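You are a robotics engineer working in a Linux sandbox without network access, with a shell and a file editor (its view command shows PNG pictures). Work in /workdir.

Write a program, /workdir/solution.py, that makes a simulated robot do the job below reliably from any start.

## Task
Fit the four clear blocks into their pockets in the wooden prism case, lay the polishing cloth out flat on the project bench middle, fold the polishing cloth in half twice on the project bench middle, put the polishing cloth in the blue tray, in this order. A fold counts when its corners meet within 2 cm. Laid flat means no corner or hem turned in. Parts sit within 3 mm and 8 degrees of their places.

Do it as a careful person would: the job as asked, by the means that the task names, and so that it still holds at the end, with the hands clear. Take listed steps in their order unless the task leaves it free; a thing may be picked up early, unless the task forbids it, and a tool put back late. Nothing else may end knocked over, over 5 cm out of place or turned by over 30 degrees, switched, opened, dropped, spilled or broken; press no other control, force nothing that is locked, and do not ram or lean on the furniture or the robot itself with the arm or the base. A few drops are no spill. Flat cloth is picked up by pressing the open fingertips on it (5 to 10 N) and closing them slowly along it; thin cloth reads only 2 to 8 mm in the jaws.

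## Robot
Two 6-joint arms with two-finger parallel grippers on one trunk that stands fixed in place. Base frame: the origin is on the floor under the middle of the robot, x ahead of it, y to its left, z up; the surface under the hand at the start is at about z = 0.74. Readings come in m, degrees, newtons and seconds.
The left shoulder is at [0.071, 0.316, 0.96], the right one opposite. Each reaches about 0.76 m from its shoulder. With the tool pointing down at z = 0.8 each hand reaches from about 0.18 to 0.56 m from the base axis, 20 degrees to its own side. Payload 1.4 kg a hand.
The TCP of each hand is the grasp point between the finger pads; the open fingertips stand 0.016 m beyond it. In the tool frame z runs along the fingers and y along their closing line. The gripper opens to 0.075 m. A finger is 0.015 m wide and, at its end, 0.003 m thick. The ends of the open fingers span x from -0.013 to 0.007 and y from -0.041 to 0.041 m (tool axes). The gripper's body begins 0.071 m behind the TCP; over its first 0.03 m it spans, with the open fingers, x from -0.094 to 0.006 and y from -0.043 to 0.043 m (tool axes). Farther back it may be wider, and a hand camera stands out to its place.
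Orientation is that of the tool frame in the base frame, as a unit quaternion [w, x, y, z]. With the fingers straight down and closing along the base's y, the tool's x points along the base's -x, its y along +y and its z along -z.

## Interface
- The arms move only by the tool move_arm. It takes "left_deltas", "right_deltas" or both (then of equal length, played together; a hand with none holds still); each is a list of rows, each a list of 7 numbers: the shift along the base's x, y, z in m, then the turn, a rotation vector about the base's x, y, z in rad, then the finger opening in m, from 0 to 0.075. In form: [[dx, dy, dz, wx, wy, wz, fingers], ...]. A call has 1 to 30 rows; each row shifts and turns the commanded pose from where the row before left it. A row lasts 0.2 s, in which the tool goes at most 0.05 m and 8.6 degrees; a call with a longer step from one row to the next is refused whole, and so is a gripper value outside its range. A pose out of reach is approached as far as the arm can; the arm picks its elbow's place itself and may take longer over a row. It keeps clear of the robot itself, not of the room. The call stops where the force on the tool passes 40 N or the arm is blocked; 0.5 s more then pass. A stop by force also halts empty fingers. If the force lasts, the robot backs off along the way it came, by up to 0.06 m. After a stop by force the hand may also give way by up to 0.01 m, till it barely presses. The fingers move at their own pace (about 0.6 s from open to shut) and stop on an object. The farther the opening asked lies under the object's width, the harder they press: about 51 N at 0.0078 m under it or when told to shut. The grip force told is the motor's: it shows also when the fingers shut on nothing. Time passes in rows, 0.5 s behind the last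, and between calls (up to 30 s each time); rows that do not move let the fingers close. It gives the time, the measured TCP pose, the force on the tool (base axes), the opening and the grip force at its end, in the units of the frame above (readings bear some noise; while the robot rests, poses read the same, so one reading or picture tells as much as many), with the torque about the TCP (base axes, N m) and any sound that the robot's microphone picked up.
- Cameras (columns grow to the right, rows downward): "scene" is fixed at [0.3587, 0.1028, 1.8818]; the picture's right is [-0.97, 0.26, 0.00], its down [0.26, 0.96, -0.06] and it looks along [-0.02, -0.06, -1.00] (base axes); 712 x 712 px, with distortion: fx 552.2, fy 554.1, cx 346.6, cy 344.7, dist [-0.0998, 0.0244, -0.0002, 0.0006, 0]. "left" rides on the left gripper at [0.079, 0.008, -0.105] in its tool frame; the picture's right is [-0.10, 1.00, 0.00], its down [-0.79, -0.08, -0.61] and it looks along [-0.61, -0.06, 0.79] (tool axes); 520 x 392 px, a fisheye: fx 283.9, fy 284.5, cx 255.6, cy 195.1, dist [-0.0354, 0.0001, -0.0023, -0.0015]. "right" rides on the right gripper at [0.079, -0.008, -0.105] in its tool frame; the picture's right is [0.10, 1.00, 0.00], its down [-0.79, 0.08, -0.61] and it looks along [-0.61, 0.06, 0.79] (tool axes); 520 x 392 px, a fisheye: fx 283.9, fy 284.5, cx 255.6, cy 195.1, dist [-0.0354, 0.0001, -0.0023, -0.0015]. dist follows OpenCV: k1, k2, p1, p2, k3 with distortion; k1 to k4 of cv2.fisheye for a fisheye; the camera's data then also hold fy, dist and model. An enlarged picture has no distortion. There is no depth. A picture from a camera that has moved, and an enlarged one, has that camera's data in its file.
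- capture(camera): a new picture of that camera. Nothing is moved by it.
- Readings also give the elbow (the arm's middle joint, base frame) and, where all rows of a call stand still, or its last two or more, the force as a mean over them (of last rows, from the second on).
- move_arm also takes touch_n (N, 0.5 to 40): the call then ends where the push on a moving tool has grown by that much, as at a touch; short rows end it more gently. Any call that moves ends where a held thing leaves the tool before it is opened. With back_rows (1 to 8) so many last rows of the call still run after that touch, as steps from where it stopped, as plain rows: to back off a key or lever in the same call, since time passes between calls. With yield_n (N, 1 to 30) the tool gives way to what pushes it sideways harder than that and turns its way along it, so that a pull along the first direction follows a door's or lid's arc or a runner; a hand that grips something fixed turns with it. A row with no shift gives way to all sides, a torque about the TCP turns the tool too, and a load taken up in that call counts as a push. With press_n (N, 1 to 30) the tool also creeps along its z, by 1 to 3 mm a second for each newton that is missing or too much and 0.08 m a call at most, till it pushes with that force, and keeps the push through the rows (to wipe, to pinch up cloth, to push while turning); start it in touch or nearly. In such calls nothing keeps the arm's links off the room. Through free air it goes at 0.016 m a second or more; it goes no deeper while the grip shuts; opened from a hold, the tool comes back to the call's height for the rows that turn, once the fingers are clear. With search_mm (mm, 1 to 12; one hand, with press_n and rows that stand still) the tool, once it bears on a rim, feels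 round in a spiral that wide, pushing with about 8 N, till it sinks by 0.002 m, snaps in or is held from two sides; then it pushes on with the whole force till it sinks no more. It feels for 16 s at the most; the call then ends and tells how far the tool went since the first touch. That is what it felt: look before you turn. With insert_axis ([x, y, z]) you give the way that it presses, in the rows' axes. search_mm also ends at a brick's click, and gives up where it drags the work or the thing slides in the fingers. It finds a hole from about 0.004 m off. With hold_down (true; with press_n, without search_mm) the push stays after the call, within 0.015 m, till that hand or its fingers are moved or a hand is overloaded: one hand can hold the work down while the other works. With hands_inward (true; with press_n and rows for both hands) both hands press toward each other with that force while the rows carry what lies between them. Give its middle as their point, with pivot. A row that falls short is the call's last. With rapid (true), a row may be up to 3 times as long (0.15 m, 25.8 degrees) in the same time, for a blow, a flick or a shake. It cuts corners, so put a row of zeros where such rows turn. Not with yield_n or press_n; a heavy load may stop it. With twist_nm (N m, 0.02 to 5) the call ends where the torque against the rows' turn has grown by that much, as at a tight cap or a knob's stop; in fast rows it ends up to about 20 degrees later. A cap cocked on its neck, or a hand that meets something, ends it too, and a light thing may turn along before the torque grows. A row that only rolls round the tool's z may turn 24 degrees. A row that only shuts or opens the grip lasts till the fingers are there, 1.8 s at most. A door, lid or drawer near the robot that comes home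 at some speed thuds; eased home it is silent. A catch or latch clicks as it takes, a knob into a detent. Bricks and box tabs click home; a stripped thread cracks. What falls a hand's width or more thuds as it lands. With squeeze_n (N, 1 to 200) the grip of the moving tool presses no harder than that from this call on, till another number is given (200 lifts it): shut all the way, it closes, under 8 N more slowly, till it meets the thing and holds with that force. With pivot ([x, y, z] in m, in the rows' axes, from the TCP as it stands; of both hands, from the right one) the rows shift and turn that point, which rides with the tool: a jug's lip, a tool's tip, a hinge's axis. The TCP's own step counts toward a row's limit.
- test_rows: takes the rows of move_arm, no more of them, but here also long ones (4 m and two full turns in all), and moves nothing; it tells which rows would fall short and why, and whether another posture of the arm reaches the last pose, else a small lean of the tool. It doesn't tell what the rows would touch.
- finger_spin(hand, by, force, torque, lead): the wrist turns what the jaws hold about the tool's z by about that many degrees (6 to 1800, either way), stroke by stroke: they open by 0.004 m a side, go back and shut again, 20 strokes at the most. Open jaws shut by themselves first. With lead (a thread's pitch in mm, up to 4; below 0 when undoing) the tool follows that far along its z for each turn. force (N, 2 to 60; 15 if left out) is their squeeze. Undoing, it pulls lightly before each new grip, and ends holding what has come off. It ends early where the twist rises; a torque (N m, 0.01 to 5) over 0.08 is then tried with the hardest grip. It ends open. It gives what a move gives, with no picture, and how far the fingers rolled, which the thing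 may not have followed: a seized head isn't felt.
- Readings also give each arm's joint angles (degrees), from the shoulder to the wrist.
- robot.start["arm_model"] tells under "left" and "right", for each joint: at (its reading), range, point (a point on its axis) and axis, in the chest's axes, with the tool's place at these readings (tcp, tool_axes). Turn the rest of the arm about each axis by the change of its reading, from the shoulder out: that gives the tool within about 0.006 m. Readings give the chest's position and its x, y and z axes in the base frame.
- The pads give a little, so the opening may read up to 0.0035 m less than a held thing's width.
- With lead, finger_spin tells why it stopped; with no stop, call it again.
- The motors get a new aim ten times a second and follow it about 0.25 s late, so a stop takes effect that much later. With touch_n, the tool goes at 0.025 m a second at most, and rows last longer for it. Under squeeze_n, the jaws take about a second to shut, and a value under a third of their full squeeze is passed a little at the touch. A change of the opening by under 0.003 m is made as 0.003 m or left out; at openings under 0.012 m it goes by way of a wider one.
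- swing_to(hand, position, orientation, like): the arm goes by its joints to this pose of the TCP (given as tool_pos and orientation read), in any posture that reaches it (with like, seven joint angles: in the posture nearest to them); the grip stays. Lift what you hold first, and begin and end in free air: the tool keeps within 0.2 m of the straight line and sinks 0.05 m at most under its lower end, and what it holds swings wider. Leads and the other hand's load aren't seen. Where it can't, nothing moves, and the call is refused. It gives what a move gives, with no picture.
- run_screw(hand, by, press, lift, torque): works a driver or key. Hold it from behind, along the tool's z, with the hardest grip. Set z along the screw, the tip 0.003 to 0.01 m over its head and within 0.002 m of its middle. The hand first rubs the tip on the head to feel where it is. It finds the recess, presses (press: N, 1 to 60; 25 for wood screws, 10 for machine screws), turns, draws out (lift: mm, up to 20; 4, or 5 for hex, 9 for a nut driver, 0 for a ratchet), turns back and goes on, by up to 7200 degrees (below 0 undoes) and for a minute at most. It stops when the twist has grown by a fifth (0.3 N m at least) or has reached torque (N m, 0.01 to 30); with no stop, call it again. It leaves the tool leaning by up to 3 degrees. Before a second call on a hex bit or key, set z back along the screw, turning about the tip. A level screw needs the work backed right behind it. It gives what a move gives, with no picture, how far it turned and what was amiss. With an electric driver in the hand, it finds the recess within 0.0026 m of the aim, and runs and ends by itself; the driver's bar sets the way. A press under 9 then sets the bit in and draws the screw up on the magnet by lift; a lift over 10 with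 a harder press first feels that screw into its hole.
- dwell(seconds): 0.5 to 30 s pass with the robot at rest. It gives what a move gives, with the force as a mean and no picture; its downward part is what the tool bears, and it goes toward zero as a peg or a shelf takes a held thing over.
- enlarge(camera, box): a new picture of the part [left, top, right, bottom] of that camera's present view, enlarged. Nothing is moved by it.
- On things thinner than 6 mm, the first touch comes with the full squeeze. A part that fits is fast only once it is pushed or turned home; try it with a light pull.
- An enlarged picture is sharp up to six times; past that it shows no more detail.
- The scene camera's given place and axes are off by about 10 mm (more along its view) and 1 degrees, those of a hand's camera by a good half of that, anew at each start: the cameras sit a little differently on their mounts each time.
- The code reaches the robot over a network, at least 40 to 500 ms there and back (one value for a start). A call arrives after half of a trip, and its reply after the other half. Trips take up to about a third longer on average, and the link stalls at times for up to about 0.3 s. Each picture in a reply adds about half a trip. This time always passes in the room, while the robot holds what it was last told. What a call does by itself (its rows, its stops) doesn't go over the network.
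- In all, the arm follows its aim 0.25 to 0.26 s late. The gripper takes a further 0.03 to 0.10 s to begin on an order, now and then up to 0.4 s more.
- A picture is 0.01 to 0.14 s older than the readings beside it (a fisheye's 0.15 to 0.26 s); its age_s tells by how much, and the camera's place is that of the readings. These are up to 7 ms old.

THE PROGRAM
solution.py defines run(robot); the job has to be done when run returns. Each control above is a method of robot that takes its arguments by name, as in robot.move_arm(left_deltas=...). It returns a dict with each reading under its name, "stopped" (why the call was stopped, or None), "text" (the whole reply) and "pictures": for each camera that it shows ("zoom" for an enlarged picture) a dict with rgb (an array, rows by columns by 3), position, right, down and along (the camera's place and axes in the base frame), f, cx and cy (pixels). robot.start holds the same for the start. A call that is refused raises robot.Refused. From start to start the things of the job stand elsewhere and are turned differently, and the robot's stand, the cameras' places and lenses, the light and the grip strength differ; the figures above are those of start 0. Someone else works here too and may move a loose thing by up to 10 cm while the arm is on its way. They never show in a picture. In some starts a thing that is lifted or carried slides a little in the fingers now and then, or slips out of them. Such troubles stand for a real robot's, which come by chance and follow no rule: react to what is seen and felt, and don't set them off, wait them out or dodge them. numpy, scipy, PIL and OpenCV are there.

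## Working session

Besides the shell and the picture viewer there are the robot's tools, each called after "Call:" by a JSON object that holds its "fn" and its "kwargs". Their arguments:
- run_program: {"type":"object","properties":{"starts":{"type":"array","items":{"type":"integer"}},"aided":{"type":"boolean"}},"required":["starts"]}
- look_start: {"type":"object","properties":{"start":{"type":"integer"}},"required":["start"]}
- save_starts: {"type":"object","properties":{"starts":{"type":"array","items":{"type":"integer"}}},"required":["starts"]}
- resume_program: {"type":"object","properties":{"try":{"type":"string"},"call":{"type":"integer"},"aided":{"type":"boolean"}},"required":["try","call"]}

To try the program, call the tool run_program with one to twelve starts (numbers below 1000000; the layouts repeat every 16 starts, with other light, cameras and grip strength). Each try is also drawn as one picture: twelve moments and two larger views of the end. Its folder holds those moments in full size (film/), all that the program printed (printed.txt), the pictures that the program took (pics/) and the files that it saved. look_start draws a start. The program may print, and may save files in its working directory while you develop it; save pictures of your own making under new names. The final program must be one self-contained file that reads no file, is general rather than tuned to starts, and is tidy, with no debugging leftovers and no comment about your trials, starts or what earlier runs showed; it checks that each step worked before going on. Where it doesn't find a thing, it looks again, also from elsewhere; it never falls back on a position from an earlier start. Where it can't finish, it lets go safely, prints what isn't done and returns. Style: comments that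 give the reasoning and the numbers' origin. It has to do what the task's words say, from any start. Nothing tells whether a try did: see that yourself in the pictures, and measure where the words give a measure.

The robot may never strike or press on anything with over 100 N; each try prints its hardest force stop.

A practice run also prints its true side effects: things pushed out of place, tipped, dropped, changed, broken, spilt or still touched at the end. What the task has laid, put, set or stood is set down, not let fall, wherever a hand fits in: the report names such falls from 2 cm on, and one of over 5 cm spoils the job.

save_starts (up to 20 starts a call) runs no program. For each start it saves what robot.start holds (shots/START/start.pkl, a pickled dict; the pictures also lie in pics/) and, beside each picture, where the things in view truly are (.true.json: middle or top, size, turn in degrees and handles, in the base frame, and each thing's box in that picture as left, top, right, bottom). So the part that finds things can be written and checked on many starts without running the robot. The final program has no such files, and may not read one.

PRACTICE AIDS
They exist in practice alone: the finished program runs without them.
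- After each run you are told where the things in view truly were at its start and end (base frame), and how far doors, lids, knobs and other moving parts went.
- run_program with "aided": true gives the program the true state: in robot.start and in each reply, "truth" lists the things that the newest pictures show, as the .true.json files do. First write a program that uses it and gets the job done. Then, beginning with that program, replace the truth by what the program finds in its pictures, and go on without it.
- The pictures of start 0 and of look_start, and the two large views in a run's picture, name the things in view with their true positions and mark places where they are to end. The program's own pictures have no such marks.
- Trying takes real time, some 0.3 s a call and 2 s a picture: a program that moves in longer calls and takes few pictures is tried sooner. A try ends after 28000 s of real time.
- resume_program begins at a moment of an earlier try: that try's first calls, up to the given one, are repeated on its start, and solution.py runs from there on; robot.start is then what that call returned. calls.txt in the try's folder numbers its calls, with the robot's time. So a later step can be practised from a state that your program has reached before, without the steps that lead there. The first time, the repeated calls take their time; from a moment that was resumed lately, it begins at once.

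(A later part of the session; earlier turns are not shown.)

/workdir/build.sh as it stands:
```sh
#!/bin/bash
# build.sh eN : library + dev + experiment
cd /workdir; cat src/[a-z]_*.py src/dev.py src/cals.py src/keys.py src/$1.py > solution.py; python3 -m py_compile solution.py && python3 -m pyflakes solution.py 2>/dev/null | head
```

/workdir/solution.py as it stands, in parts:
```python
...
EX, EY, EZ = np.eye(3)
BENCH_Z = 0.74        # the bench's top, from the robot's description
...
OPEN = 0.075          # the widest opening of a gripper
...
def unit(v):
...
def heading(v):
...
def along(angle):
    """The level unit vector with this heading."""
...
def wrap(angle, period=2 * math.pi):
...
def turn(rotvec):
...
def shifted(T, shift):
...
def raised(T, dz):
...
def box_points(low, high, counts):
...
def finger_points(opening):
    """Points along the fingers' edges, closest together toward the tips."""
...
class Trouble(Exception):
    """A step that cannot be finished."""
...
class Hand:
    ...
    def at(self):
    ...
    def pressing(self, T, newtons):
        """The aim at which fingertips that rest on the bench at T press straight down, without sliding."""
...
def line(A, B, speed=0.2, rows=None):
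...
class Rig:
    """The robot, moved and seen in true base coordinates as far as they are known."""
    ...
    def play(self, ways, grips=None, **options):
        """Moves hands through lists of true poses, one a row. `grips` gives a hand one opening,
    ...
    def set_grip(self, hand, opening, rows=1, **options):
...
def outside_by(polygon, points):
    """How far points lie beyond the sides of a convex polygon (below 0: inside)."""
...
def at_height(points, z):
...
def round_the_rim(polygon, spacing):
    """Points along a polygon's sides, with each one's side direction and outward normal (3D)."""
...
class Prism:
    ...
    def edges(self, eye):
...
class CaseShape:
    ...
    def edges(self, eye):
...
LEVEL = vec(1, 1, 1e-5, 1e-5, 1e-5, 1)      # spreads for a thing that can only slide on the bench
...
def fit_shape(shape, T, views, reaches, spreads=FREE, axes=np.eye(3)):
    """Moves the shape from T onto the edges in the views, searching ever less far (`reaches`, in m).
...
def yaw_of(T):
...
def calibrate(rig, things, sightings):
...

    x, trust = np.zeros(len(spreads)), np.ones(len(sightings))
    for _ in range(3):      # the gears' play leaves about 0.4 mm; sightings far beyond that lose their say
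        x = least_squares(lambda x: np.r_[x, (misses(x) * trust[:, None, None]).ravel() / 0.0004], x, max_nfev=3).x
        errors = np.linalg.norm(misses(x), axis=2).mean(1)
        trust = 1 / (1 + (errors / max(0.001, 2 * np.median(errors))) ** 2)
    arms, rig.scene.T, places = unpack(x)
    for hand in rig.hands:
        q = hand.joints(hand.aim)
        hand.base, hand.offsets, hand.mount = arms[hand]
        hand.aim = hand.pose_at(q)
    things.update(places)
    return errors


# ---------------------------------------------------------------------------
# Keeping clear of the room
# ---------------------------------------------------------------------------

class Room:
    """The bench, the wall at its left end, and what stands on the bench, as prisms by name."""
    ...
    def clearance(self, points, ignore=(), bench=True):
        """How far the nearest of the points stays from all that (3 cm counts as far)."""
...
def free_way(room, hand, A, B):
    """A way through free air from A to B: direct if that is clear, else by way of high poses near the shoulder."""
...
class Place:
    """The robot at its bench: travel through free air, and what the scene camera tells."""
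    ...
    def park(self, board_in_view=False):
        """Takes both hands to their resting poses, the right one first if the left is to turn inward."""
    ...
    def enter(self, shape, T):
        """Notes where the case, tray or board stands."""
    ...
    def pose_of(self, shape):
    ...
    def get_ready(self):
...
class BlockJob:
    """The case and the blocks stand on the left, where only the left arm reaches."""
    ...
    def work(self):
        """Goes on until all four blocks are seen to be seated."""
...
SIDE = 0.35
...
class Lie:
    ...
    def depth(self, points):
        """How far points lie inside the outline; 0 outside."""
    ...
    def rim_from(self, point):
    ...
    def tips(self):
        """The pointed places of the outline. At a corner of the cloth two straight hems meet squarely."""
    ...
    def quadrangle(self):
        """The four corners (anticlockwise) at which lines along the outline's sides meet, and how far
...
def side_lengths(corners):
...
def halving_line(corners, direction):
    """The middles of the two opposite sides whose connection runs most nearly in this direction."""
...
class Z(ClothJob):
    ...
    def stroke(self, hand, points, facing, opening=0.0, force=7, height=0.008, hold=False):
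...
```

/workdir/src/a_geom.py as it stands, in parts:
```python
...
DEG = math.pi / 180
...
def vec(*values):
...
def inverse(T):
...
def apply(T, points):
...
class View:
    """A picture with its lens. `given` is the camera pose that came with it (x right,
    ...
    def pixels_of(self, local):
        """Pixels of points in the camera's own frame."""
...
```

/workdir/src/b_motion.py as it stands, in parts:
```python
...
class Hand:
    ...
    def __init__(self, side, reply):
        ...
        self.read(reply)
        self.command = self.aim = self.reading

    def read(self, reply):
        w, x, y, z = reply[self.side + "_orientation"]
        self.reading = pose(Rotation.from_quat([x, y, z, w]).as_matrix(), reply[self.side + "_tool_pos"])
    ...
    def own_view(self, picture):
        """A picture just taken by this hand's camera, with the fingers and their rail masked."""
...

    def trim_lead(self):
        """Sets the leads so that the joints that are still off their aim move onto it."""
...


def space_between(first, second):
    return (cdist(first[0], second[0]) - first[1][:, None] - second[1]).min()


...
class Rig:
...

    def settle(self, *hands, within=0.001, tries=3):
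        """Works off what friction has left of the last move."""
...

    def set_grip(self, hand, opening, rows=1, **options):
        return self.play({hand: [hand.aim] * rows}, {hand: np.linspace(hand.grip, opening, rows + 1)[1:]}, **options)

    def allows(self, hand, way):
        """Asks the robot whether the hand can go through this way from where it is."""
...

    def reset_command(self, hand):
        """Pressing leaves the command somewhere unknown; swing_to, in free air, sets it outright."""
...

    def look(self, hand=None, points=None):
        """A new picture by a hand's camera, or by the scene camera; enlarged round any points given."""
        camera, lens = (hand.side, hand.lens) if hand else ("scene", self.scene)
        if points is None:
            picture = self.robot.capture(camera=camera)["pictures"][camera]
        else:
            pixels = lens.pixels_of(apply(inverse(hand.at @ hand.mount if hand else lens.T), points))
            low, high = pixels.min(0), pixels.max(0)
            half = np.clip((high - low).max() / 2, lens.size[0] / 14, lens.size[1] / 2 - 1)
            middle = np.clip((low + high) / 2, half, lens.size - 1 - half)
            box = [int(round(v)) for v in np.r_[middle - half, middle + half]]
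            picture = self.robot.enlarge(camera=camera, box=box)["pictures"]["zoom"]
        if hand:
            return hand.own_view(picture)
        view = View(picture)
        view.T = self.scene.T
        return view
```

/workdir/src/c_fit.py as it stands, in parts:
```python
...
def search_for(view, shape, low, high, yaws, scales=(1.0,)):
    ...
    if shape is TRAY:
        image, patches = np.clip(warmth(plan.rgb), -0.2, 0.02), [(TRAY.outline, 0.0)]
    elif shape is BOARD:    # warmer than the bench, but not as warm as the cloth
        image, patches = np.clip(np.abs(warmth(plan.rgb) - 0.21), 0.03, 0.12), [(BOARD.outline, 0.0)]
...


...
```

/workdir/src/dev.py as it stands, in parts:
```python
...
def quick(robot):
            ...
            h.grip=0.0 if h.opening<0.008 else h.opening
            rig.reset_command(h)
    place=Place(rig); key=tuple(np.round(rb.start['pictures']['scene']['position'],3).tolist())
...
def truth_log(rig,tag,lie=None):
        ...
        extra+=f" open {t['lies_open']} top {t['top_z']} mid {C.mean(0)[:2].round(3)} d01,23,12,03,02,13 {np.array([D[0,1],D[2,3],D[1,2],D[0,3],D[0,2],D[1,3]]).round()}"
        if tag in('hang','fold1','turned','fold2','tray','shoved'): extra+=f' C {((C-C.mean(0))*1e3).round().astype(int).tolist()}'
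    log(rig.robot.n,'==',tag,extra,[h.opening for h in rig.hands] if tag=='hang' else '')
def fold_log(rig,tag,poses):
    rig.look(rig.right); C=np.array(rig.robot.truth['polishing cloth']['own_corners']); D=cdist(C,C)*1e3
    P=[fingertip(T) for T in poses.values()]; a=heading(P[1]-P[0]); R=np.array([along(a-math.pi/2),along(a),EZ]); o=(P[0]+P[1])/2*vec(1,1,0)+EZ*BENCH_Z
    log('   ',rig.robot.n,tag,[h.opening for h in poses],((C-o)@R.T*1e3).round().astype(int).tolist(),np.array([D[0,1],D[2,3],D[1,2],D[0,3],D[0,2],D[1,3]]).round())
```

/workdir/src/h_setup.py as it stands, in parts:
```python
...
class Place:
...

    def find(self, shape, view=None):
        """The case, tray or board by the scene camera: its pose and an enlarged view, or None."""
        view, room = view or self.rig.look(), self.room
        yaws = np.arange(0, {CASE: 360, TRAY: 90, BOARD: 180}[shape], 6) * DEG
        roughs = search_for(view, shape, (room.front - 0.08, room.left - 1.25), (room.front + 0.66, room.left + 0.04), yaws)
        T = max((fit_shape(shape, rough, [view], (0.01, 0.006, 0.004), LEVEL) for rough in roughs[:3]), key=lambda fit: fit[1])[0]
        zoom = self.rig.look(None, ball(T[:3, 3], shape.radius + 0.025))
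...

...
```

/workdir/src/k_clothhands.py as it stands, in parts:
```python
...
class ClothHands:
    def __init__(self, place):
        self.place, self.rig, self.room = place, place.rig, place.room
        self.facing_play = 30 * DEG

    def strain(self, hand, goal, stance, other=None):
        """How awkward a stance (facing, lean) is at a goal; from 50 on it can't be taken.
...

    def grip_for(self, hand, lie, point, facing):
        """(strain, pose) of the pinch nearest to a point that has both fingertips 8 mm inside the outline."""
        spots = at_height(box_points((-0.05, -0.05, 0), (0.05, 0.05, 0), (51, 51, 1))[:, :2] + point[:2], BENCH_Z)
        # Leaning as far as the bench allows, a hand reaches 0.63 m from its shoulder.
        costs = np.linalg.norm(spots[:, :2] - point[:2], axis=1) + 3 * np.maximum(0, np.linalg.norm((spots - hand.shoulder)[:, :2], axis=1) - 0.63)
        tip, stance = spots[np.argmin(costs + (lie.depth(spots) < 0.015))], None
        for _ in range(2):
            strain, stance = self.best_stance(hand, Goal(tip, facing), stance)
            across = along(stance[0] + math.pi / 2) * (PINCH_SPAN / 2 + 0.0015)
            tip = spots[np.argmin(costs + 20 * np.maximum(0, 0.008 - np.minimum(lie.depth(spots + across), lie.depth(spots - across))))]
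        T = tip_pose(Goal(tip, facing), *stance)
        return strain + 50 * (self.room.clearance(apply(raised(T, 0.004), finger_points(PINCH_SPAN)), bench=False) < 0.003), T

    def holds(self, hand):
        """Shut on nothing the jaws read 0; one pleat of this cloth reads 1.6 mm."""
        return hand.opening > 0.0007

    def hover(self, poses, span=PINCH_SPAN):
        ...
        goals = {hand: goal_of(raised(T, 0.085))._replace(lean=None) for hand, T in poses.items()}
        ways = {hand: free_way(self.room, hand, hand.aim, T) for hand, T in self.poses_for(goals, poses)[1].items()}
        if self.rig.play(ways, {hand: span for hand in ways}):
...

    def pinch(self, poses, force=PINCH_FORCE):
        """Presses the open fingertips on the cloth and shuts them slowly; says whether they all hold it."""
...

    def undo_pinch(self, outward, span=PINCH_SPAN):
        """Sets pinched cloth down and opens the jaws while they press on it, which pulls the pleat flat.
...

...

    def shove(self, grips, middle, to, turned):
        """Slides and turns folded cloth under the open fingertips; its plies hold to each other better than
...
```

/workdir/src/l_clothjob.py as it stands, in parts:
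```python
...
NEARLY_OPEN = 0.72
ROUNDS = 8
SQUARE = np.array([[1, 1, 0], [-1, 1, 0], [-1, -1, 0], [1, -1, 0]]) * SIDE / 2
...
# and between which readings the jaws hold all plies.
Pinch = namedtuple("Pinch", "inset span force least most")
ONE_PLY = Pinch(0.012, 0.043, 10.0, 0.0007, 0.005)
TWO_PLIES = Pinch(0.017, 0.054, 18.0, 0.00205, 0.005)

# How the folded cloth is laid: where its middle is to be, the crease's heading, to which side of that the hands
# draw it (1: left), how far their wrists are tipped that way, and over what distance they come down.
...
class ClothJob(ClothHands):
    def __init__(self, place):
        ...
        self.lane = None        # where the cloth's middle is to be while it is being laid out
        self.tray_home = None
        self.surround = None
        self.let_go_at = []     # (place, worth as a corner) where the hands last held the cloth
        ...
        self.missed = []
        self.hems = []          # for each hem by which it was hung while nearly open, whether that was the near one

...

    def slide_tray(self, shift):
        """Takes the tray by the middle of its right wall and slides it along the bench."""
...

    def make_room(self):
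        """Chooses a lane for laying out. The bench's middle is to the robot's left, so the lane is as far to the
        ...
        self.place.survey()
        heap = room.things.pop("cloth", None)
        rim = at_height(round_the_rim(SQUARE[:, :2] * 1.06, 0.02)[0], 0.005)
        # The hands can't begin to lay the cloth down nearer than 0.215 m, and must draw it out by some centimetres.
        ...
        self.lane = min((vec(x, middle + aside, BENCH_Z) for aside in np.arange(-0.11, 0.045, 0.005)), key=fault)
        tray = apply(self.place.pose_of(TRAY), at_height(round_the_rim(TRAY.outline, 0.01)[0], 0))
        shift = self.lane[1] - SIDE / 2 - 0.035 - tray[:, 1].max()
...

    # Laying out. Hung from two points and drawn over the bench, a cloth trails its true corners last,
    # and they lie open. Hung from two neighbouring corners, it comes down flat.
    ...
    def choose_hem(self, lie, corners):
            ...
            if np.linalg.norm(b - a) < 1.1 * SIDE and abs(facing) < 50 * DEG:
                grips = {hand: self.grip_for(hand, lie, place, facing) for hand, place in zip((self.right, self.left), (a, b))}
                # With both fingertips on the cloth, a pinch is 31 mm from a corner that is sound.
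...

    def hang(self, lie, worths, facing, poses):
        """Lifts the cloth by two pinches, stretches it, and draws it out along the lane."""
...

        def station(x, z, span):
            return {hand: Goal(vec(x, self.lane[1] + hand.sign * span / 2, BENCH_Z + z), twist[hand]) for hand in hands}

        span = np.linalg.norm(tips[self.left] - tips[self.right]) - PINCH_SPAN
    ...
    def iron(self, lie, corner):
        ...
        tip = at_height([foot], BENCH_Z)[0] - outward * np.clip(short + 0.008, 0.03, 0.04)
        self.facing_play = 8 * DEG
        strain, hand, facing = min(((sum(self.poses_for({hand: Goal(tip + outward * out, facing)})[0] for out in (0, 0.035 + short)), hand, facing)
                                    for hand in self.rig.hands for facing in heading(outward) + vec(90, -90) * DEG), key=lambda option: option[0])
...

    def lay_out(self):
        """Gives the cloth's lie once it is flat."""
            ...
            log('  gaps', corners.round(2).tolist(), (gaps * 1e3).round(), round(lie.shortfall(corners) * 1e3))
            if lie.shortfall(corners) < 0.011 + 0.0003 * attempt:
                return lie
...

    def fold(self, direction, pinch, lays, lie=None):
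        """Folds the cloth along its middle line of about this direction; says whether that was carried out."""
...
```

View /workdir/v/a.png

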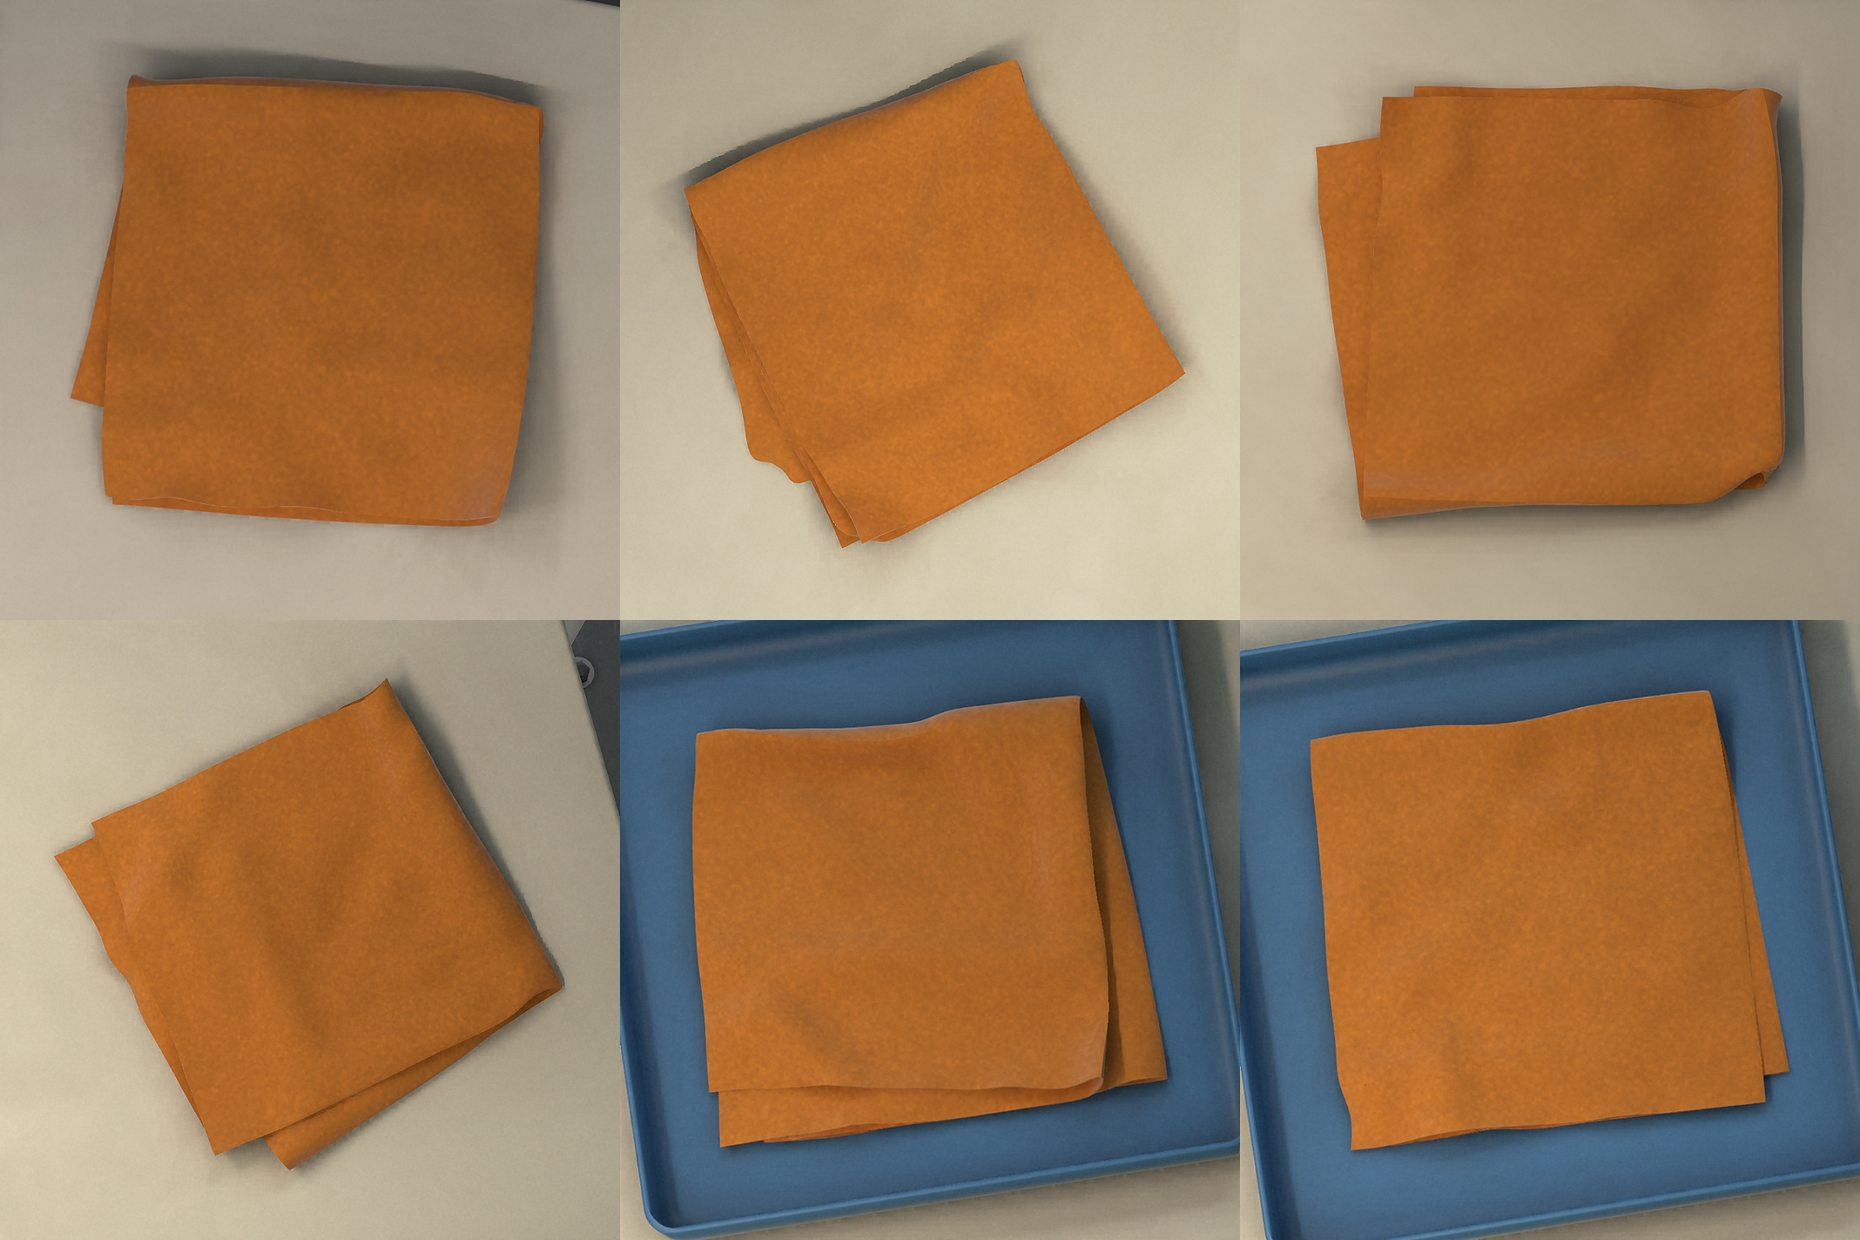

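```bash
cd /workdir; mkdir -p bak && cp -r src bak/src_2130 && python3 - <<'E'
import re
def sub(f,a,b,n=1):
    s=open('src/'+f).read(); assert s.count(a)>=1,(f,a); open('src/'+f,'w').write(s.replace(a,b) if n==0 else s.replace(a,b,n))
def cut(f,a,b):
    s=open('src/'+f).read(); i=s.index(a); j=s.index(b,i); open('src/'+f,'w').write(s[:i]+s[j:])
# motion: drop unused, rest before hand pictures
cut('b_motion.py','    def trim_lead(self):','\ndef space_between')
cut('b_motion.py','    def settle(self','    def set_grip')
cut('b_motion.py','    def allows(self','    def look(self')
sub('b_motion.py','''        self.command = self.aim = self.reading

''','''        self.command = self.aim = self.reading
        self.given_mount = inverse(self.reading) @ self.lens.given

''')
sub('b_motion.py','''        camera, lens = (hand.side, hand.lens) if hand else ("scene", self.scene)
        if points is None:
            picture = self.robot.capture(camera=camera)["pictures"][camera]
        else:
            pixels = lens.pixels_of(apply(inverse(hand.at @ hand.mount if hand else lens.T), points))
            low, high = pixels.min(0), pixels.max(0)
            half = np.clip((high - low).max() / 2, lens.size[0] / 14, lens.size[1] / 2 - 1)
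            middle = np.clip((low + high) / 2, half, lens.size - 1 - half)
            box = [int(round(v)) for v in np.r_[middle - half, middle + half]]
            picture = self.robot.enlarge(camera=camera, box=box)["pictures"]["zoom"]
        if hand:
            return hand.own_view(picture)
        view = View(picture)
        view.T = self.scene.T
        return view
''','''        if hand is None:
            view = View(self.picture("scene", self.scene, self.scene.T, points))
            view.T = self.scene.T
            return view
        # A soft arm swings on after a move, and a picture is older than its readings. So the arm rests
        # first, and again if the camera's place in the picture's data shows that it was still moving.
        for seconds in (1.0, 1.5, 2.0):
            self.note(self.robot.dwell(seconds=seconds))
            view = hand.own_view(self.picture(hand.side, hand.lens, hand.at @ hand.mount, points))
            crept = np.linalg.norm((view.given - hand.reading @ hand.given_mount)[:3, 3])
            log('   crept', round(crept * 1e3, 1)) if crept > 0.0004 else None  #dev
            if crept < 0.0006:
                break
        return view

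    def picture(self, camera, lens, place, points):
        if points is None:
            return self.robot.capture(camera=camera)["pictures"][camera]
        pixels = lens.pixels_of(apply(inverse(place), points))
        low, high = pixels.min(0), pixels.max(0)
        half = np.clip((high - low).max() / 2, lens.size[0] / 14, lens.size[1] / 2 - 1)     # sharp up to six times
        middle = np.clip((low + high) / 2, half, lens.size - 1 - half)
        box = [int(round(v)) for v in np.r_[middle - half, middle + half]]
        return self.robot.enlarge(camera=camera, box=box)["pictures"]["zoom"]
''')
sub('dev.py','''            rig.reset_command(h)''','''            x,y,z,w=Rotation.from_matrix(h.reading[:3,:3]).as_quat(); h.command,h.aim,h.lead=h.reading,h.at,np.zeros(6)
            rig.note(rb.swing_to(hand=h.side,position=h.command[:3,3].tolist(),orientation=[float(v) for v in (w,x,y,z)]))''')
sub('dev.py','''    rig.look(rig.right); C=''','''    rig.robot.capture(camera='right'); C=''')
sub('dev.py','''    log('   ',rig.robot.n,tag,[h.opening for h in poses],''','''    rig.robot.note('fold',tag=tag,P=P,C=C)
    log('   ',rig.robot.n,tag,[h.opening for h in poses],''')
# setup: find near a place
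sub('h_setup.py','''    def find(self, shape, view=None):
        """The case, tray or board by the scene camera: its pose and an enlarged view, or None."""
        view, room = view or self.rig.look(), self.room
        yaws = np.arange(0, {CASE: 360, TRAY: 90, BOARD: 180}[shape], 6) * DEG
        roughs = search_for(view, shape, (room.front - 0.08, room.left - 1.25), (room.front + 0.66, room.left + 0.04), yaws)
''','''    def find(self, shape, view=None, near=None):
        """The case, tray or board by the scene camera: its pose and an enlarged view, or None.
        It is sought all over the bench, or only as far from the point `near` as someone may have moved it."""
        view, room = view or self.rig.look(), self.room
        yaws = np.arange(0, {CASE: 360, TRAY: 90, BOARD: 180}[shape], 6) * DEG
        bounds = (room.front - 0.08, room.left - 1.25), (room.front + 0.66, room.left + 0.04)
        roughs = search_for(view, shape, *(bounds if near is None else (near[:2] - 0.12 - TRAY_SIDE / 2, near[:2] + 0.12 + TRAY_SIDE / 2)), yaws)
''')
sub('c_fit.py','''        image, patches = np.clip(warmth(plan.rgb), -0.2, 0.02), [(TRAY.outline, 0.0)]
''','''        # The cloth, far warmer than all else, may lie in it: that counts neither as tray nor as bench.
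        image, patches = np.where(warmth(plan.rgb) > 0.28, -0.06, np.clip(warmth(plan.rgb), -0.2, 0.02)), [(TRAY.outline, 0.0)]
''')
E
cd src; cat > z33.py <<'E'
import sys,glob,numpy as np
from load import *
exec(''.join(open(f).read() for f in sorted(glob.glob('[a-l]_*.py')))); log=lambda *a:None
for run in ('046_start0','046_start1','046_start12','043_start5','042_start0'):
    L=load('../runs/'+run); cal=[kw for n,name,kw,r in L if name=='note:cal'][0]
    S=[s for s in shots(L) if s[1]=='scene' and s[2].get('model')]
    for n,cam,p,last,truth in S[:1]+S[3:4]+S[-2:]:
        v=View(pic(p)); v.T=np.array(cal['scene']); t=vec(*truth['blue tray']['centre'])
        pl=Plan(v,t[:2]-.3,t[:2]+.4,.003); w=warmth(pl.rgb); red=redness(pl.rgb)
        out=[]
        for b in (((cal['front']-.08,cal['left']-1.25),(cal['front']+.66,cal['left']+.04)),(t[:2]-.25+.05,t[:2]+.25+.05)):
            r=search_for(v,TRAY,*b,np.arange(0,90,6)*DEG)[0]; out.append(((r[:2,3]-t[:2])*1e3).round())
        print(run,n,out,'warmth cloth',np.percentile(w[red>np.median(red)+.3],[5,50]).round(2),'median',np.median(w).round(2))
E
python3 z33.py
```

```text
046_start0 3 [array([ 9., -1.]), array([7., 1.])] warmth cloth [0.24 0.34] median 0.04
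046_start0 29 [array([8., 1.]), array([7., 1.])] warmth cloth [0.31 0.38] median 0.03
046_start0 144 [array([9., 1.]), array([7., 1.])] warmth cloth [0.31 0.38] median 0.05
046_start0 153 [array([7., 1.]), array([7., 1.])] warmth cloth [0.32 0.38] median 0.05
046_start1 3 [array([-7.,  1.]), array([-8.,  1.])] warmth cloth [0.22 0.36] median 0.04
046_start1 38 [array([-5.,  0.]), array([-5.,  1.])] warmth cloth [0.33 0.39] median 0.02
046_start1 172 [array([-5.,  0.]), array([-5.,  1.])] warmth cloth [0.33 0.37] median 0.03
046_start1 181 [array([-8.,  1.]), array([-8.,  1.])] warmth cloth [0.34 0.38] median 0.05
046_start12 3 [array([ 5., -4.]), array([ 4., -5.])] warmth cloth [0.23 0.36] median 0.05
046_start12 38 [array([ 3., -1.]), array([4., 1.])] warmth cloth [0.29 0.39] median 0.04
046_start12 163 [array([3., 2.]), array([4., 1.])] warmth cloth [0.3  0.38] median 0.05
046_start12 172 [array([ 3., -5.]), array([ 4., -5.])] warmth cloth [0.34 0.39] median 0.06
043_start5 3 [array([5., 3.]), array([4., 1.])] warmth cloth [0.22 0.34] median 0.04
043_start5 35 [array([5., 2.]), array([4., 1.])] warmth cloth [0.26 0.38] median 0.03
043_start5 110 [array([5., 2.]), array([4., 1.])] warmth cloth [0.3  0.37] median 0.03
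043_start5 119 [array([3., 2.]), array([4., 1.])] warmth cloth [0.31 0.38] median 0.04Traceback (most recent call last):
  File "/workdir/src/z33.py", line 8, in <module>
    v=View(pic(p)); v.T=np.array(cal['scene']); t=vec(*truth['blue tray']['centre'])
                                                       ~~~~~^^^^^^^^^^^^^
KeyError: 'blue tray'
```

```bash
cd /workdir; python3 - <<'E'
def sub(f,a,b):
    s=open('src/'+f).read(); assert s.count(a)==1,(f,a,s.count(a)); open('src/'+f,'w').write(s.replace(a,b))
def cut(f,a,b,new=''):
    s=open('src/'+f).read(); i=s.index(a); j=s.index(b,i) if b else len(s); open('src/'+f,'w').write(s[:i]+new+s[j:])
sub('h_setup.py','def find(self, shape, view=None, near=None):','def find(self, shape, view=None):')
sub('h_setup.py','''or None.
        It is sought all over the bench, or only as far from the point `near` as someone may have moved it."""''','or None."""')
cut('h_setup.py','        bounds = (room.front - 0.08','        T = max((fit_shape(shape, rough','        roughs = search_for(view, shape, (room.front - 0.08, room.left - 1.25), (room.front + 0.66, room.left + 0.04), yaws)\n')

K='k_clothhands.py'
cut(K,'    def grip_for(self','    def holds(self','''    def grip_for(self, hand, lie, point, facing):
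        """(strain, pose) of the pinch nearest to a point of the outline that has both fingertips 8 mm inside it."""
        spots = at_height(box_points((-0.06, -0.06, 0), (0.06, 0.06, 0), (61, 61, 1))[:, :2] + point[:2], BENCH_Z)
        # Leaning as far as the bench allows, a hand reaches 0.63 m from its shoulder.
        costs = np.linalg.norm(spots[:, :2] - point[:2], axis=1) + 3 * np.maximum(0, np.linalg.norm((spots - hand.shoulder)[:, :2], axis=1) - 0.63)
        for place in self.missed:
            costs += np.maximum(0, 0.02 - np.linalg.norm(spots[:, :2] - place, axis=1)) * 2
        tip, stance = spots[np.argmin(costs + (lie.depth(spots) < 0.015))], None
        for _ in range(2):
            strain, stance = self.best_stance(hand, Goal(tip, facing), stance)
            across = along(stance[0] + math.pi / 2) * (PINCH_SPAN / 2 + 0.0015)
            tip = spots[np.argmin(costs + 20 * np.maximum(0, 0.008 - np.minimum(lie.depth(spots + across), lie.depth(spots - across))))]
        T = tip_pose(Goal(tip, facing), *stance)
        blocked = self.room.clearance(apply(raised(T, 0.004), finger_points(PINCH_SPAN)), bench=False) < 0.003
        return strain + 50 * (blocked or lie.depth(tip[None])[0] < 0.004), T

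''')
sub(K,'''        self.facing_play = 30 * DEG

    def strain''','''        self.facing_play = 30 * DEG     # how freely a hand may turn off the facing of its goal
        self.missed = []                # where pinches came up empty since the cloth was last laid

    def strain''')
cut(K,'        ways = {hand: free_way(self.room, hand, hand.aim, T) for hand, T in self.poses_for(goals','    def pinch(self','''        over = self.poses_for(goals, poses)[1]
        if self.rig.play({hand: free_way(self.room, hand, hand.aim, T) for hand, T in over.items()}, dict.fromkeys(over, span)):
            log('  STOP hover', [l for l in self.rig.robot.last['text'].split('\\n') if 'row' in l])  #dev
            for hand in [*over, *over]:     # the arms were in each other's way
                self.place.travel(hand, over[hand], span)

''')
sub(K,'''    def undo_pinch(self''','''    def shut_anew(self, hand, shift):
        """Sometimes a flat piece of the cloth stands between the jaws like a strut, and what lies under it is
        not held. Opened a little and shut again, `shift` farther along the pleat, the jaws work it down."""
        start = hand.aim
        T = shifted(start, along(goal_of(start).facing) * shift + (BENCH_Z + 0.003 - fingertip(start)[2]) * EZ)
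        way = line(start, T, rows=2) + [hand.pressing(T, 3)] * 9
        self.rig.play({hand: way}, {hand: np.r_[0, 0, 0, [0.018] * 3, 0.012, 0.006, 0, 0, 0]})
        self.follow({hand: line(hand.aim, T, rows=2) + [start]})
        log('   anew', hand.side, hand.opening)  #dev

    def undo_pinch(self''')
E
sed -n '/^    def landings/,$p' src/e40b.py | head -0; grep -n "shift" src/e39b.py | head -20; cat runs/058_start0/log.txt | cut -c1-220; grep -n -A12 "for k in range(4)" runs/058_start0/solution.py | tail -n 16 | cut -c1-220
```

```text
55:                T = shifted(poses[h], poses[h][:3, 1] * (0.004, -0.004, 0, 0)[k] + EZ * 0.003); wide = (0.018, 0.018, 0.026, 0.034)[k]
114:            back = shifted(steps[-1], unit(points[0] - points[-1]) * 0.006 * (h < 0.004))
4 == flat share 0.50 quad [173. 349. 174. 353.] flaw 4 open 0.49 top 0.755 mid [ 0.453 -0.04 ] d01,23,12,03,02,13 [ 13.  10. 345. 341. 351. 335.] 
offset [ 0.0086 -0.0002  0.    ]
 two 0.5 [array([-81., -22.]), array([-81.,  32.])] 0.04384130083890837
   7 right shut [-0.6 -0.7  2.4  0.1  0.2 -0.4] F [-0.73 -1.23 17.48] 0.0081 36.6
   7 left shut [-5.4  0.7 -2.2  0.7  0.8  0.4] F [-0.68  0.93 17.23] 0.003 20.1
    9 up [0.0078, 0.003] [[-163, -77, 12], [-159, -81, 1], [155, -76, 2], [140, -76, 4]] [ 12.  14. 313. 304. 318. 299.]
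    12 reshut [0.0069, 0.003] [[-162, -76, 13], [-158, -79, 1], [153, -78, 2], [139, -77, 4]] [ 13.  14. 312. 301. 315. 298.]
    15 reshut [0.0049, 0.003] [[-163, -74, 14], [-160, -76, 1], [153, -77, 2], [138, -76, 4]] [ 13.  15. 313. 301. 316. 298.]
  strained [ 0.5695 -0.0238  0.93   -1.5299  0.      0.5636  0.1204  0.93   -1.5299  0.    ] [array([-87.6575, -20.    ]), array([-78.6575,  41.    ])]
  strained [ 0.5995 -0.0222  0.93   -1.5708 -0.      0.5995  0.1222  0.93   -1.5708 -0.    ] [array([-90., -20.]), array([-73.,  48.])]
    17 hang0 [0.0048, 0.003] [[-57, -7, 31], [-34, -20, 22], [-9, -54, 14], [-15, -63, 28]] [29. 18. 43. 71. 70. 47.]
    19 down [0.0048, 0.003] [[129, -74, 1], [147, -62, 2], [153, -68, 3], [136, -74, 4]] [22. 18.  9.  8. 25. 16.]
    22 free [0.0257, 0.026] [501. -20.] [[-13, -4, 1], [6, 8, 2], [12, 2, 3], [-5, -4, 4]] [22. 18.  9.  9. 26. 16.] top 0.768
end 22 219.3789472579956
2587:        for k in range(4):
2588-            jammed = [h for h in poses if h.opening > 0.005]
2589-            if not jammed: break
2590-            for h in jammed:
2591-                T = shifted(poses[h], poses[h][:3, 1] * (0.004, -0.004, 0, 0)[k] + EZ * 0.003); wide = (0.018, 0.018, 0.026, 0.034)[k]
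2592-                way = line(h.aim, T, rows=2) + [h.pressing(T, 3)] * 9
2593-                self.rig.play({h: way}, {h: np.r_[0, 0, 0, wide, wide, wide, np.linspace(wide, 0, 4)[1:], 0, 0]})
2594-                log('  reshut', h.side, h.opening)
2595-                self.follow({h: line(h.aim, T, rows=2) + [raised(poses[h], 0.012)]})
2596-            fold_log(self.rig, 'up again', poses)
2597-        if R.opening > 0.005: return
2598-        self.lead(station(middle, 0.07, angle, 0))
2599-        for name, marks in plans:
```

```bash
cd /workdir; python3 - <<'E'
def sub(f,a,b):
    s=open('src/'+f).read(); assert s.count(a)==1,(f,a,s.count(a)); open('src/'+f,'w').write(s.replace(a,b))
def cut(f,a,b,new=''):
    s=open('src/'+f).read(); i=s.index(a); j=s.index(b,i) if b else len(s); open('src/'+f,'w').write(s[:i]+new+s[j:])
K='k_clothhands.py'; J='l_clothjob.py'
sub(K,'''    def shove(self''','''    def stroke(self, hand, T, outward, strokes, force):
        """Presses the fingertips on cloth at T and works the jaws while one finger stays where it is and the
        other moves `outward`. `strokes` lists the openings gone through, in steps of about 6 mm."""
        side = np.sign(T[:3, 1] @ outward)
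        self.hover({hand: T}, strokes[0])
        self.lead({hand: goal_of(raised(T, 0.035))}, {hand: goal_of(raised(T, 0.016))})
        goal, steps, jaws = goal_of(T), [], []
        for start, end in zip(strokes, strokes[1:]):
            # Tipped by 0.8 degrees, the wrist puts most of its push on the finger that stays.
            goal = goal._replace(roll=side * np.sign(end - start) * 0.8 * DEG)
            openings = np.linspace(start, end, round(abs(end - start) / 0.006) + 1)
            steps += [tip_pose(goal._replace(tip=goal.tip + side * T[:3, 1] * abs(opening - start) / 2), goal.facing, goal.lean)
                      for opening in [*openings, end]]
            goal, jaws = goal._replace(tip=fingertip(steps[-1])), [*jaws, *openings, end]
        pressed = [hand.pressing(step, force) for step in steps]
        way = line(hand.aim, steps[0], rows=2) + line(steps[0], pressed[0], rows=2) + pressed + line(steps[-1], raised(steps[-1], 0.04), rows=4)
        self.rig.play({hand: way}, {hand: np.r_[jaws[:1] * 4, jaws, jaws[-1:] * 4]})

    def across(self, tips, direction):
        """The strain and the hand and its pose for the first of these places, with the jaws closing in this direction."""
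        self.facing_play = 8 * DEG
        strain, stations = min((self.steady([{hand: Goal(tip, heading(direction) + math.pi / 2)} for tip in tips])
                                for hand in self.rig.hands), key=lambda option: option[0])
        return strain, *self.poses_for(stations[0])[1].popitem()

    def shove(self''')
sub(J,'ROUNDS = 8','ROUNDS = 13')
cut(J,'Pinch = namedtuple','# How the folded cloth is laid','''Pinch = namedtuple("Pinch", "inset span force least most")
ONE_PLY = Pinch(0.012, 0.043, 10.0, 0.0007, OPEN)
TWO_PLIES = Pinch(0.016, 0.054, 15.0, 0.00205, 0.0052)

''')
sub(J,'''        self.tray_home = None
''','''        self.tray_moved = np.zeros(3)
''')
sub(J,'''        self.missed = []
        self.hems''','''        self.hems''')
cut(J,'    def slide_tray(self','    def make_room','''    def find_tray(self):
        for board_in_view in (False, True):
            self.place.park(board_in_view)
            found = self.place.find(TRAY)
            if found:
                return self.place.enter(TRAY, found[0])
        raise Trouble("the tray can't be seen")

    def slide_tray(self, shift):
        """Takes the tray by the middle of its right wall and slides it along the bench; says whether it came along."""
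        rig, hand, T = self.rig, self.right, self.find_tray()
        yaw = wrap(yaw_of(T), math.pi / 2)
        wall = T[:3, 3] + along(yaw - math.pi / 2) * (TRAY_SIDE / 2 - 0.002) + 0.011 * EZ
        self.facing_play = 3 * DEG
        self.hover(self.poses_for({hand: Goal(wall, yaw)})[1], 0.035)
        if fit_shape(TRAY, T, [rig.look()], (0.004,), LEVEL * 1e-4)[1] < 0.2:
            log('   tray gone')  #dev
            return False        # someone has moved it meanwhile
        self.lead({hand: Goal(wall, yaw)}, speed=0.08)
        rig.set_grip(hand, 0, rows=5)
        log('   tray grip', hand.opening, hand.force)  #dev
        held, start = 0.001 < hand.opening < 0.008, hand.at[:3, 3]      # its wall reads 2.7 mm
        if held:
            self.lead({hand: Goal(wall + shift, yaw)}, speed=0.1)
            self.tray_moved += (hand.at[:3, 3] - start) * vec(1, 1, 0)
        rig.set_grip(hand, 0.035, rows=3)
        self.lead({hand: goal_of(raised(hand.aim, 0.07))._replace(lean=None)})
        return held and np.linalg.norm((self.find_tray()[:3, 3] - T[:3, 3] - shift)[:2]) < 0.02

''')
cut(J,'        tray = apply(self.place.pose_of(TRAY), at_height(round_the_rim(TRAY.outline, 0.01)[0], 0))','    # Laying out.','''        for _ in range(3):
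            tray = apply(self.place.pose_of(TRAY), at_height(round_the_rim(TRAY.outline, 0.01)[0], 0.01))
            # Cloth that is pinched off its corners hangs out by up to 7 cm. The bench is 1.19 m long.
            shift = max(self.lane[1] - SIDE / 2 - 0.08 - tray[:, 1].max(), room.left - 1.18 - tray[:, 1].min()) * EY
            while shift[1] < 0 and min(room.clearance(tray + shift * share, ("tray",), bench=False) for share in (0.3, 0.65, 1)) < 0.004:
                shift[1] += 0.01
            log('lane', self.lane[:2], 'middle', room.left - 0.59, 'shift', shift, list(room.things))  #dev
            if shift[1] > -0.02 or self.slide_tray(shift):
                return

    def tray_back(self):
        for _ in range(3):
            if np.linalg.norm(self.tray_moved) > 0.015:
                self.slide_tray(-self.tray_moved)
        if np.linalg.norm(self.tray_moved) > 0.04:
            raise Trouble("the tray can't be slid back")

''')
sub(J,'''        heap = room.things.pop("cloth", None)
''','''        room.things.pop("cloth", None)
''')
cut(J,'                grips = {hand: self.grip_for(hand, lie, place, facing) for hand, place in zip((self.right, self.left), (a, b))}','    def hang(self','''                grips = {hand: self.grip_for(hand, lie, lie.rim_from(place)[0], facing) for hand, place in zip((self.right, self.left), (a, b))}
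                # With both fingertips on the cloth, a pinch is 31 mm from a corner that is sound.
                flaws = vec(*(np.linalg.norm(fingertip(T)[:2] - place) - 0.031 for (_, T), place in zip(grips.values(), (a, b))))
                # The corners that trail come to lie open, so the hems take turns. The near one is best taken last:
                # its pinches leave it a little short, as the inner ply of the second fold should be.
                near = (a + b)[0] / 2 < lie.middle[0]
                cost = (flaws.max() + flaws.sum() + 0.002 * sum(strain for strain, _ in grips.values())
                        + 0.02 * self.hems.count(near) + 0.02 * (self.hems[-1:] == [near]) - 0.01 * near)
                options.append((cost, {hand: float(flaw < 0.012) for hand, flaw in zip(grips, flaws)}, facing, {hand: T for hand, (_, T) in grips.items()}))
                log('  hem', ((a + b) / 2).round(2), (flaws * 1e3).round(), round(cost, 3))  #dev
        return min(options, key=lambda option: option[0])[1:]

''')
sub(J,'''
        def station(x, z, span):
            return {hand: Goal(vec(x, self.lane[1] + hand.sign''','''        # It is the cloth that is to come down on the lane, wherever the pinches are in it.
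        aside = ((tips[self.left] + tips[self.right])[:2] / 2 - lie.middle) @ along(facing + math.pi / 2)[:2]
        y = self.lane[1] + np.clip(aside, -0.035, 0.05) * (lie.share > NEARLY_OPEN)

        def station(x, z, span):
            return {hand: Goal(vec(x, y + hand.sign''')
cut(J,'        self.facing_play = 8 * DEG\n        strain, hand, facing = min(((sum(self.poses_for','    def lay_out(self','''        strain, hand, T = self.across([tip, tip + outward * 0.035], outward)
        log(' iron', hand.side, round(strain, 1), corner.round(2), round(short * 1e3))  #dev
        if strain > 12 or self.room.clearance(at_height([corner], BENCH_Z + 0.004) + outward * 0.025, bench=False) < 0.012:
            return False
        self.rig.robot.note('pair', G=[T])  #dev
        self.stroke(hand, T, outward, (0.014, OPEN), 7)
        return True

''')
sub(J,'0.011 + 0.0003 * attempt','0.0105 + 0.0006 * attempt')
cut(J,'    def fold(self, direction',None,'''    def fold(self, lie, direction, pinch, lays, slant=0.0):
        """Folds the cloth along its middle line of about this direction; says whether that was carried out."""
        for _ in range(3):
            right, left = halving_line(lie.quadrangle()[0], direction)
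            aside = along(heading(left - right) - math.pi / 2) * slant
            self.facing_play = 8 * DEG
            strain = math.inf
            for lay in lays:
                option = self.steady(self.fold_way((right + aside, left - aside), pinch, lay))
                if option[0] < strain - 2:
                    strain, stations = option
                    chosen = lay  #dev
                if strain < 8:
                    break
            log(' fold', round(strain, 1), chosen, [(round(g.facing / DEG), round(g.lean / DEG)) for g in stations[0].values()])  #dev
            poses = self.poses_for(stations[0])[1]
            self.rig.robot.note('pair', G=list(poses.values()))  #dev
            self.hover(poses, pinch.span)
            if self.still_lies(lie):
                self.pinch(poses, pinch.force)
                # The right hand has the open edge; at the other end the plies are one piece.
                for shift in (0.005, -0.003, 0.002, -0.005):
                    if self.right.opening > pinch.most:
                        self.shut_anew(self.right, shift)
                fold_log(self.rig, 'up', poses)  #dev
                if self.right.opening > pinch.least and self.holds(self.left):
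                    self.lead(*stations[1:4])
                    fold_log(self.rig, 'hang', {h: h.aim for h in poses})  #dev
                    self.lead(*stations[4:])
                    self.let_go(*poses, span=0.026)
                    return True
                self.undo_pinch({hand: np.zeros(3) for hand in poses}, pinch.span)
            lie = self.look()
        return False

    def is_folded(self, lie, length, width):
        """Whether the outline is a rectangle of this size; plies that are out of place show at its edges."""
        corners, flaw = lie.quadrangle()
        return flaw < 0.02 and np.abs(np.sort(side_lengths(corners)) - (width, width, length, length)).max() < 0.022

    def fold_twice(self, lie):
        """Gives the lie of the cloth folded twice, or None if a fold has gone wrong."""
        y = np.clip(0.11, lie.middle[1] - 0.05, lie.middle[1]) - 0.02
        lays = [Lay(vec(0.42, lie.middle[1], BENCH_Z), 90 * DEG, 1, roll * DEG, 0.24) for roll in (30, 20)]
        if not self.fold(lie, 90 * DEG, ONE_PLY, lays, self.slant):
            return None
        self.tag = 'fold1'  #dev
        lie = self.look()
        if not self.is_folded(lie, SIDE, SIDE / 2):
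            return None
        # The hands lay a fold best toward the robot, so the strip is given a quarter turn.
        right, left = halving_line(lie.quadrangle()[0], 90 * DEG)
        middle, facing = (right + left) / 2, heading(left - right)
        self.shove({hand: Goal(middle + along(facing) * hand.sign * 0.115, facing) for hand in (self.right, self.left)},
                   middle, vec(max(0.43, self.room.front + 0.19), y, BENCH_Z), 5 * DEG - facing)
        self.tag = 'turned'  #dev
        lays = [Lay(vec(x, y, BENCH_Z), angle * DEG, 1, roll * DEG, 0.22) for roll in (32, 24) for angle in (100, 90) for x in (0.41, 0.39)]
        if not self.fold(self.look(), 105 * DEG, TWO_PLIES, lays):
            return None
        self.tag = 'fold2'  #dev
        return self.look()

    def feed_top(self, lie, by):
        """The top ply goes round the others and so falls short at the corners. Like a caterpillar, the
        fingers draw its slack into a pleat and push that out toward the corner."""
        corners = at_height(lie.quadrangle()[0], BENCH_Z + 0.006)
        back, crease = halving_line(corners[:, :2], 190 * DEG)
        outward = unit(back - crease)
        aside = np.cross(outward, EZ)
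        tip = corners[np.argmax(corners @ (outward + aside))] - 0.05 * outward - 0.028 * aside
        strain, hand, T = self.across([tip], outward)
        log(' feed', hand.side, round(strain, 1), (stance_of(T) / DEG).round())  #dev
        self.stroke(hand, T, outward, (0.04, 0.04 - by, 0.04), 5)
        self.tag = 'fed'  #dev
        return self.look()

    # Putting away

    def put_away(self, lie):
        """Draws the folded cloth by its last crease over the tray's rim, so that the loose plies trail."""
        toward_crease = 190 * DEG
        for attempt in range(7):
            T = self.find_tray()
            tray, yaw = T[:3, 3], wrap(yaw_of(T), math.pi / 2)
            inward = along(yaw - math.pi / 2)
            beyond = outside_by(TRAY.outline, apply(inverse(T), at_height(lie.rim, BENCH_Z)))
            log('  beyond', round(beyond.max() * 1e3))  #dev
            if beyond.max() < -0.004:
                return
            back, crease = halving_line(lie.quadrangle()[0], toward_crease)
            askew = wrap(heading(inward) - heading(crease - back))
            if abs(askew) > 22 * DEG and beyond.min() > 0 and attempt < 3:
                middle = (back + crease) / 2
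                to = tray - inward * max(0.27, min(0.33, (tray - middle) @ inward))
                self.facing_play = 5 * DEG
                hand, facing = min(itertools.product(self.rig.hands, vec(-135, -90, -45, 0, 45) * DEG), key=lambda option: sum(
                    self.poses_for({option[0]: goal})[0] for goal in (Goal(middle, option[1]), Goal(to, option[1] + askew))))
                self.shove({hand: Goal(middle, facing)}, middle, to, 1.15 * askew)     # it slips by some of the turn
                toward_crease = heading(crease - back) + 0.9 * askew
                self.tag = 'shoved'  #dev
            else:
                self.drag_in(crease + unit(back - crease) * 0.012, heading(crease - back), tray, inward)
                toward_crease = heading(inward)
                self.tag = 'tray'  #dev
            lie = self.look()
        raise Trouble("the cloth won't go into the tray")

    def drag_in(self, tip, direction, tray, inward):
        """Pinches the crease at `tip`, with one finger beyond it, and leads it to the tray's far side."""
        self.facing_play = 8 * DEG
        inside = (tip - tray) @ inward
        marks = [(out, z) for out, z in ((-0.145, 0.05), (-0.08, 0.05), (0, 0.035)) if out > inside] + [(0.078, 0.02), (0.078, 0.008)]
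        tip = tip + EZ * 0.004 * (inside > -TRAY_SIDE / 2)      # the tray's floor
        _, stations = min((self.steady([{hand: Goal(tip, direction + math.pi / 2)}]
                                       + [{hand: Goal(tray + inward * out + EZ * z, heading(inward) + math.pi / 2)} for out, z in marks])
                           for hand in self.rig.hands), key=lambda option: option[0])
        poses = self.poses_for(stations[0])[1]
        self.rig.robot.note('pair', G=list(poses.values()))  #dev
        self.hover(poses, 0.036)
        self.pinch(poses, 10)
        if min(hand.opening for hand in poses) < TWO_PLIES.least:
            self.undo_pinch({hand: np.zeros(3) for hand in poses}, 0.032)
        else:
            self.lead(*stations[1:], speed=0.08)
            self.let_go(*poses)
''')
E
cat > src/e41.py <<'E'
def run(robot):
    robot=Rec(robot); rig=Rig(robot); place=Place(rig)
    key=tuple(np.round(robot.start['pictures']['scene']['position'],3).tolist()); s=KEYS.get(key,0)
    try:
        place.get_ready(); log('ready',robot.n,robot.last.get('t'),_tm.time()-robot.t0)
        robot.note('cal',hands=[(h.base,h.offsets,h.mount) for h in rig.hands],scene=rig.scene.T,front=place.room.front,left=place.room.left,things={n:T for n,(p,T) in place.room.things.items()})
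        try:
            BlockJob(place).work()
        except Trouble as e: log('BLOCKS FAILED',e)
        log('blocks done',robot.n,robot.last.get('t'),_tm.time()-robot.t0)
        job=ClothJob(place); job.slant=(0,0.004)[s%2]; log('slant',job.slant)
        job.make_room()
        lie=job.fold_twice(job.centre(job.lay_out()))
        if lie:
            lie=job.feed_top(job.feed_top(lie,0.012),0.018)
            job.put_away(lie)
        job.tray_back(); place.park()
    except Exception:
        import traceback; log(traceback.format_exc())
    log('end',robot.n,_tm.time()-robot.t0)
E
sed -i "s/tag in('hang','fold1','turned','fold2','tray','shoved')/tag in('hang','fold1','turned','fold2','tray','shoved','fed')/" src/dev.py
./build.sh e41; python3 -m pyflakes solution.py 2>&1 | head; python3 -c "import solution"; head -c 600 src/keys.py; ls src/*.py | grep -v -E "/(e|t|z)[0-9]"
```

```text
python3.13: No module named pyflakes
KEYS={(0.359, 0.103, 1.882): 0, (0.521, 0.1, 1.868): 1, (0.461, 0.321, 1.947): 2, (0.596, 0.401, 1.78): 3, (0.3, 0.123, 1.871): 4, (0.599, 0.184, 2.168): 5, (0.257, 0.321, 1.888): 6, (0.584, -0.096, 1.838): 7, (0.558, 0.311, 1.895): 8, (0.513, -0.172, 1.864): 9, (0.671, 0.343, 2.188): 10, (0.748, -0.044, 1.821): 11, (0.427, 0.335, 1.85): 12, (0.521, 0.019, 1.855): 13, (0.636, 0.545, 2.161): 14, (0.488, 0.476, 1.853): 15}
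src/a_geom.py
src/b_motion.py
src/c_fit.py
src/cals.py
src/cm.py
src/cx.py
src/d_calib.py
src/dev.py
src/e_room.py
src/f_blocks.py
src/g_plan.py
src/h_setup.py
src/hm.py
src/i_blockjob.py
src/j_cloth.py
src/k0.py
src/k1.py
src/k_clothhands.py
src/keys.py
src/l_clothjob.py
src/load.py
src/m1.py
src/m2.py
src/m3.py
src/m4.py
src/m5.py
src/m6.py
src/m7.py
src/mont.py
src/pm.py
src/rp.py
```

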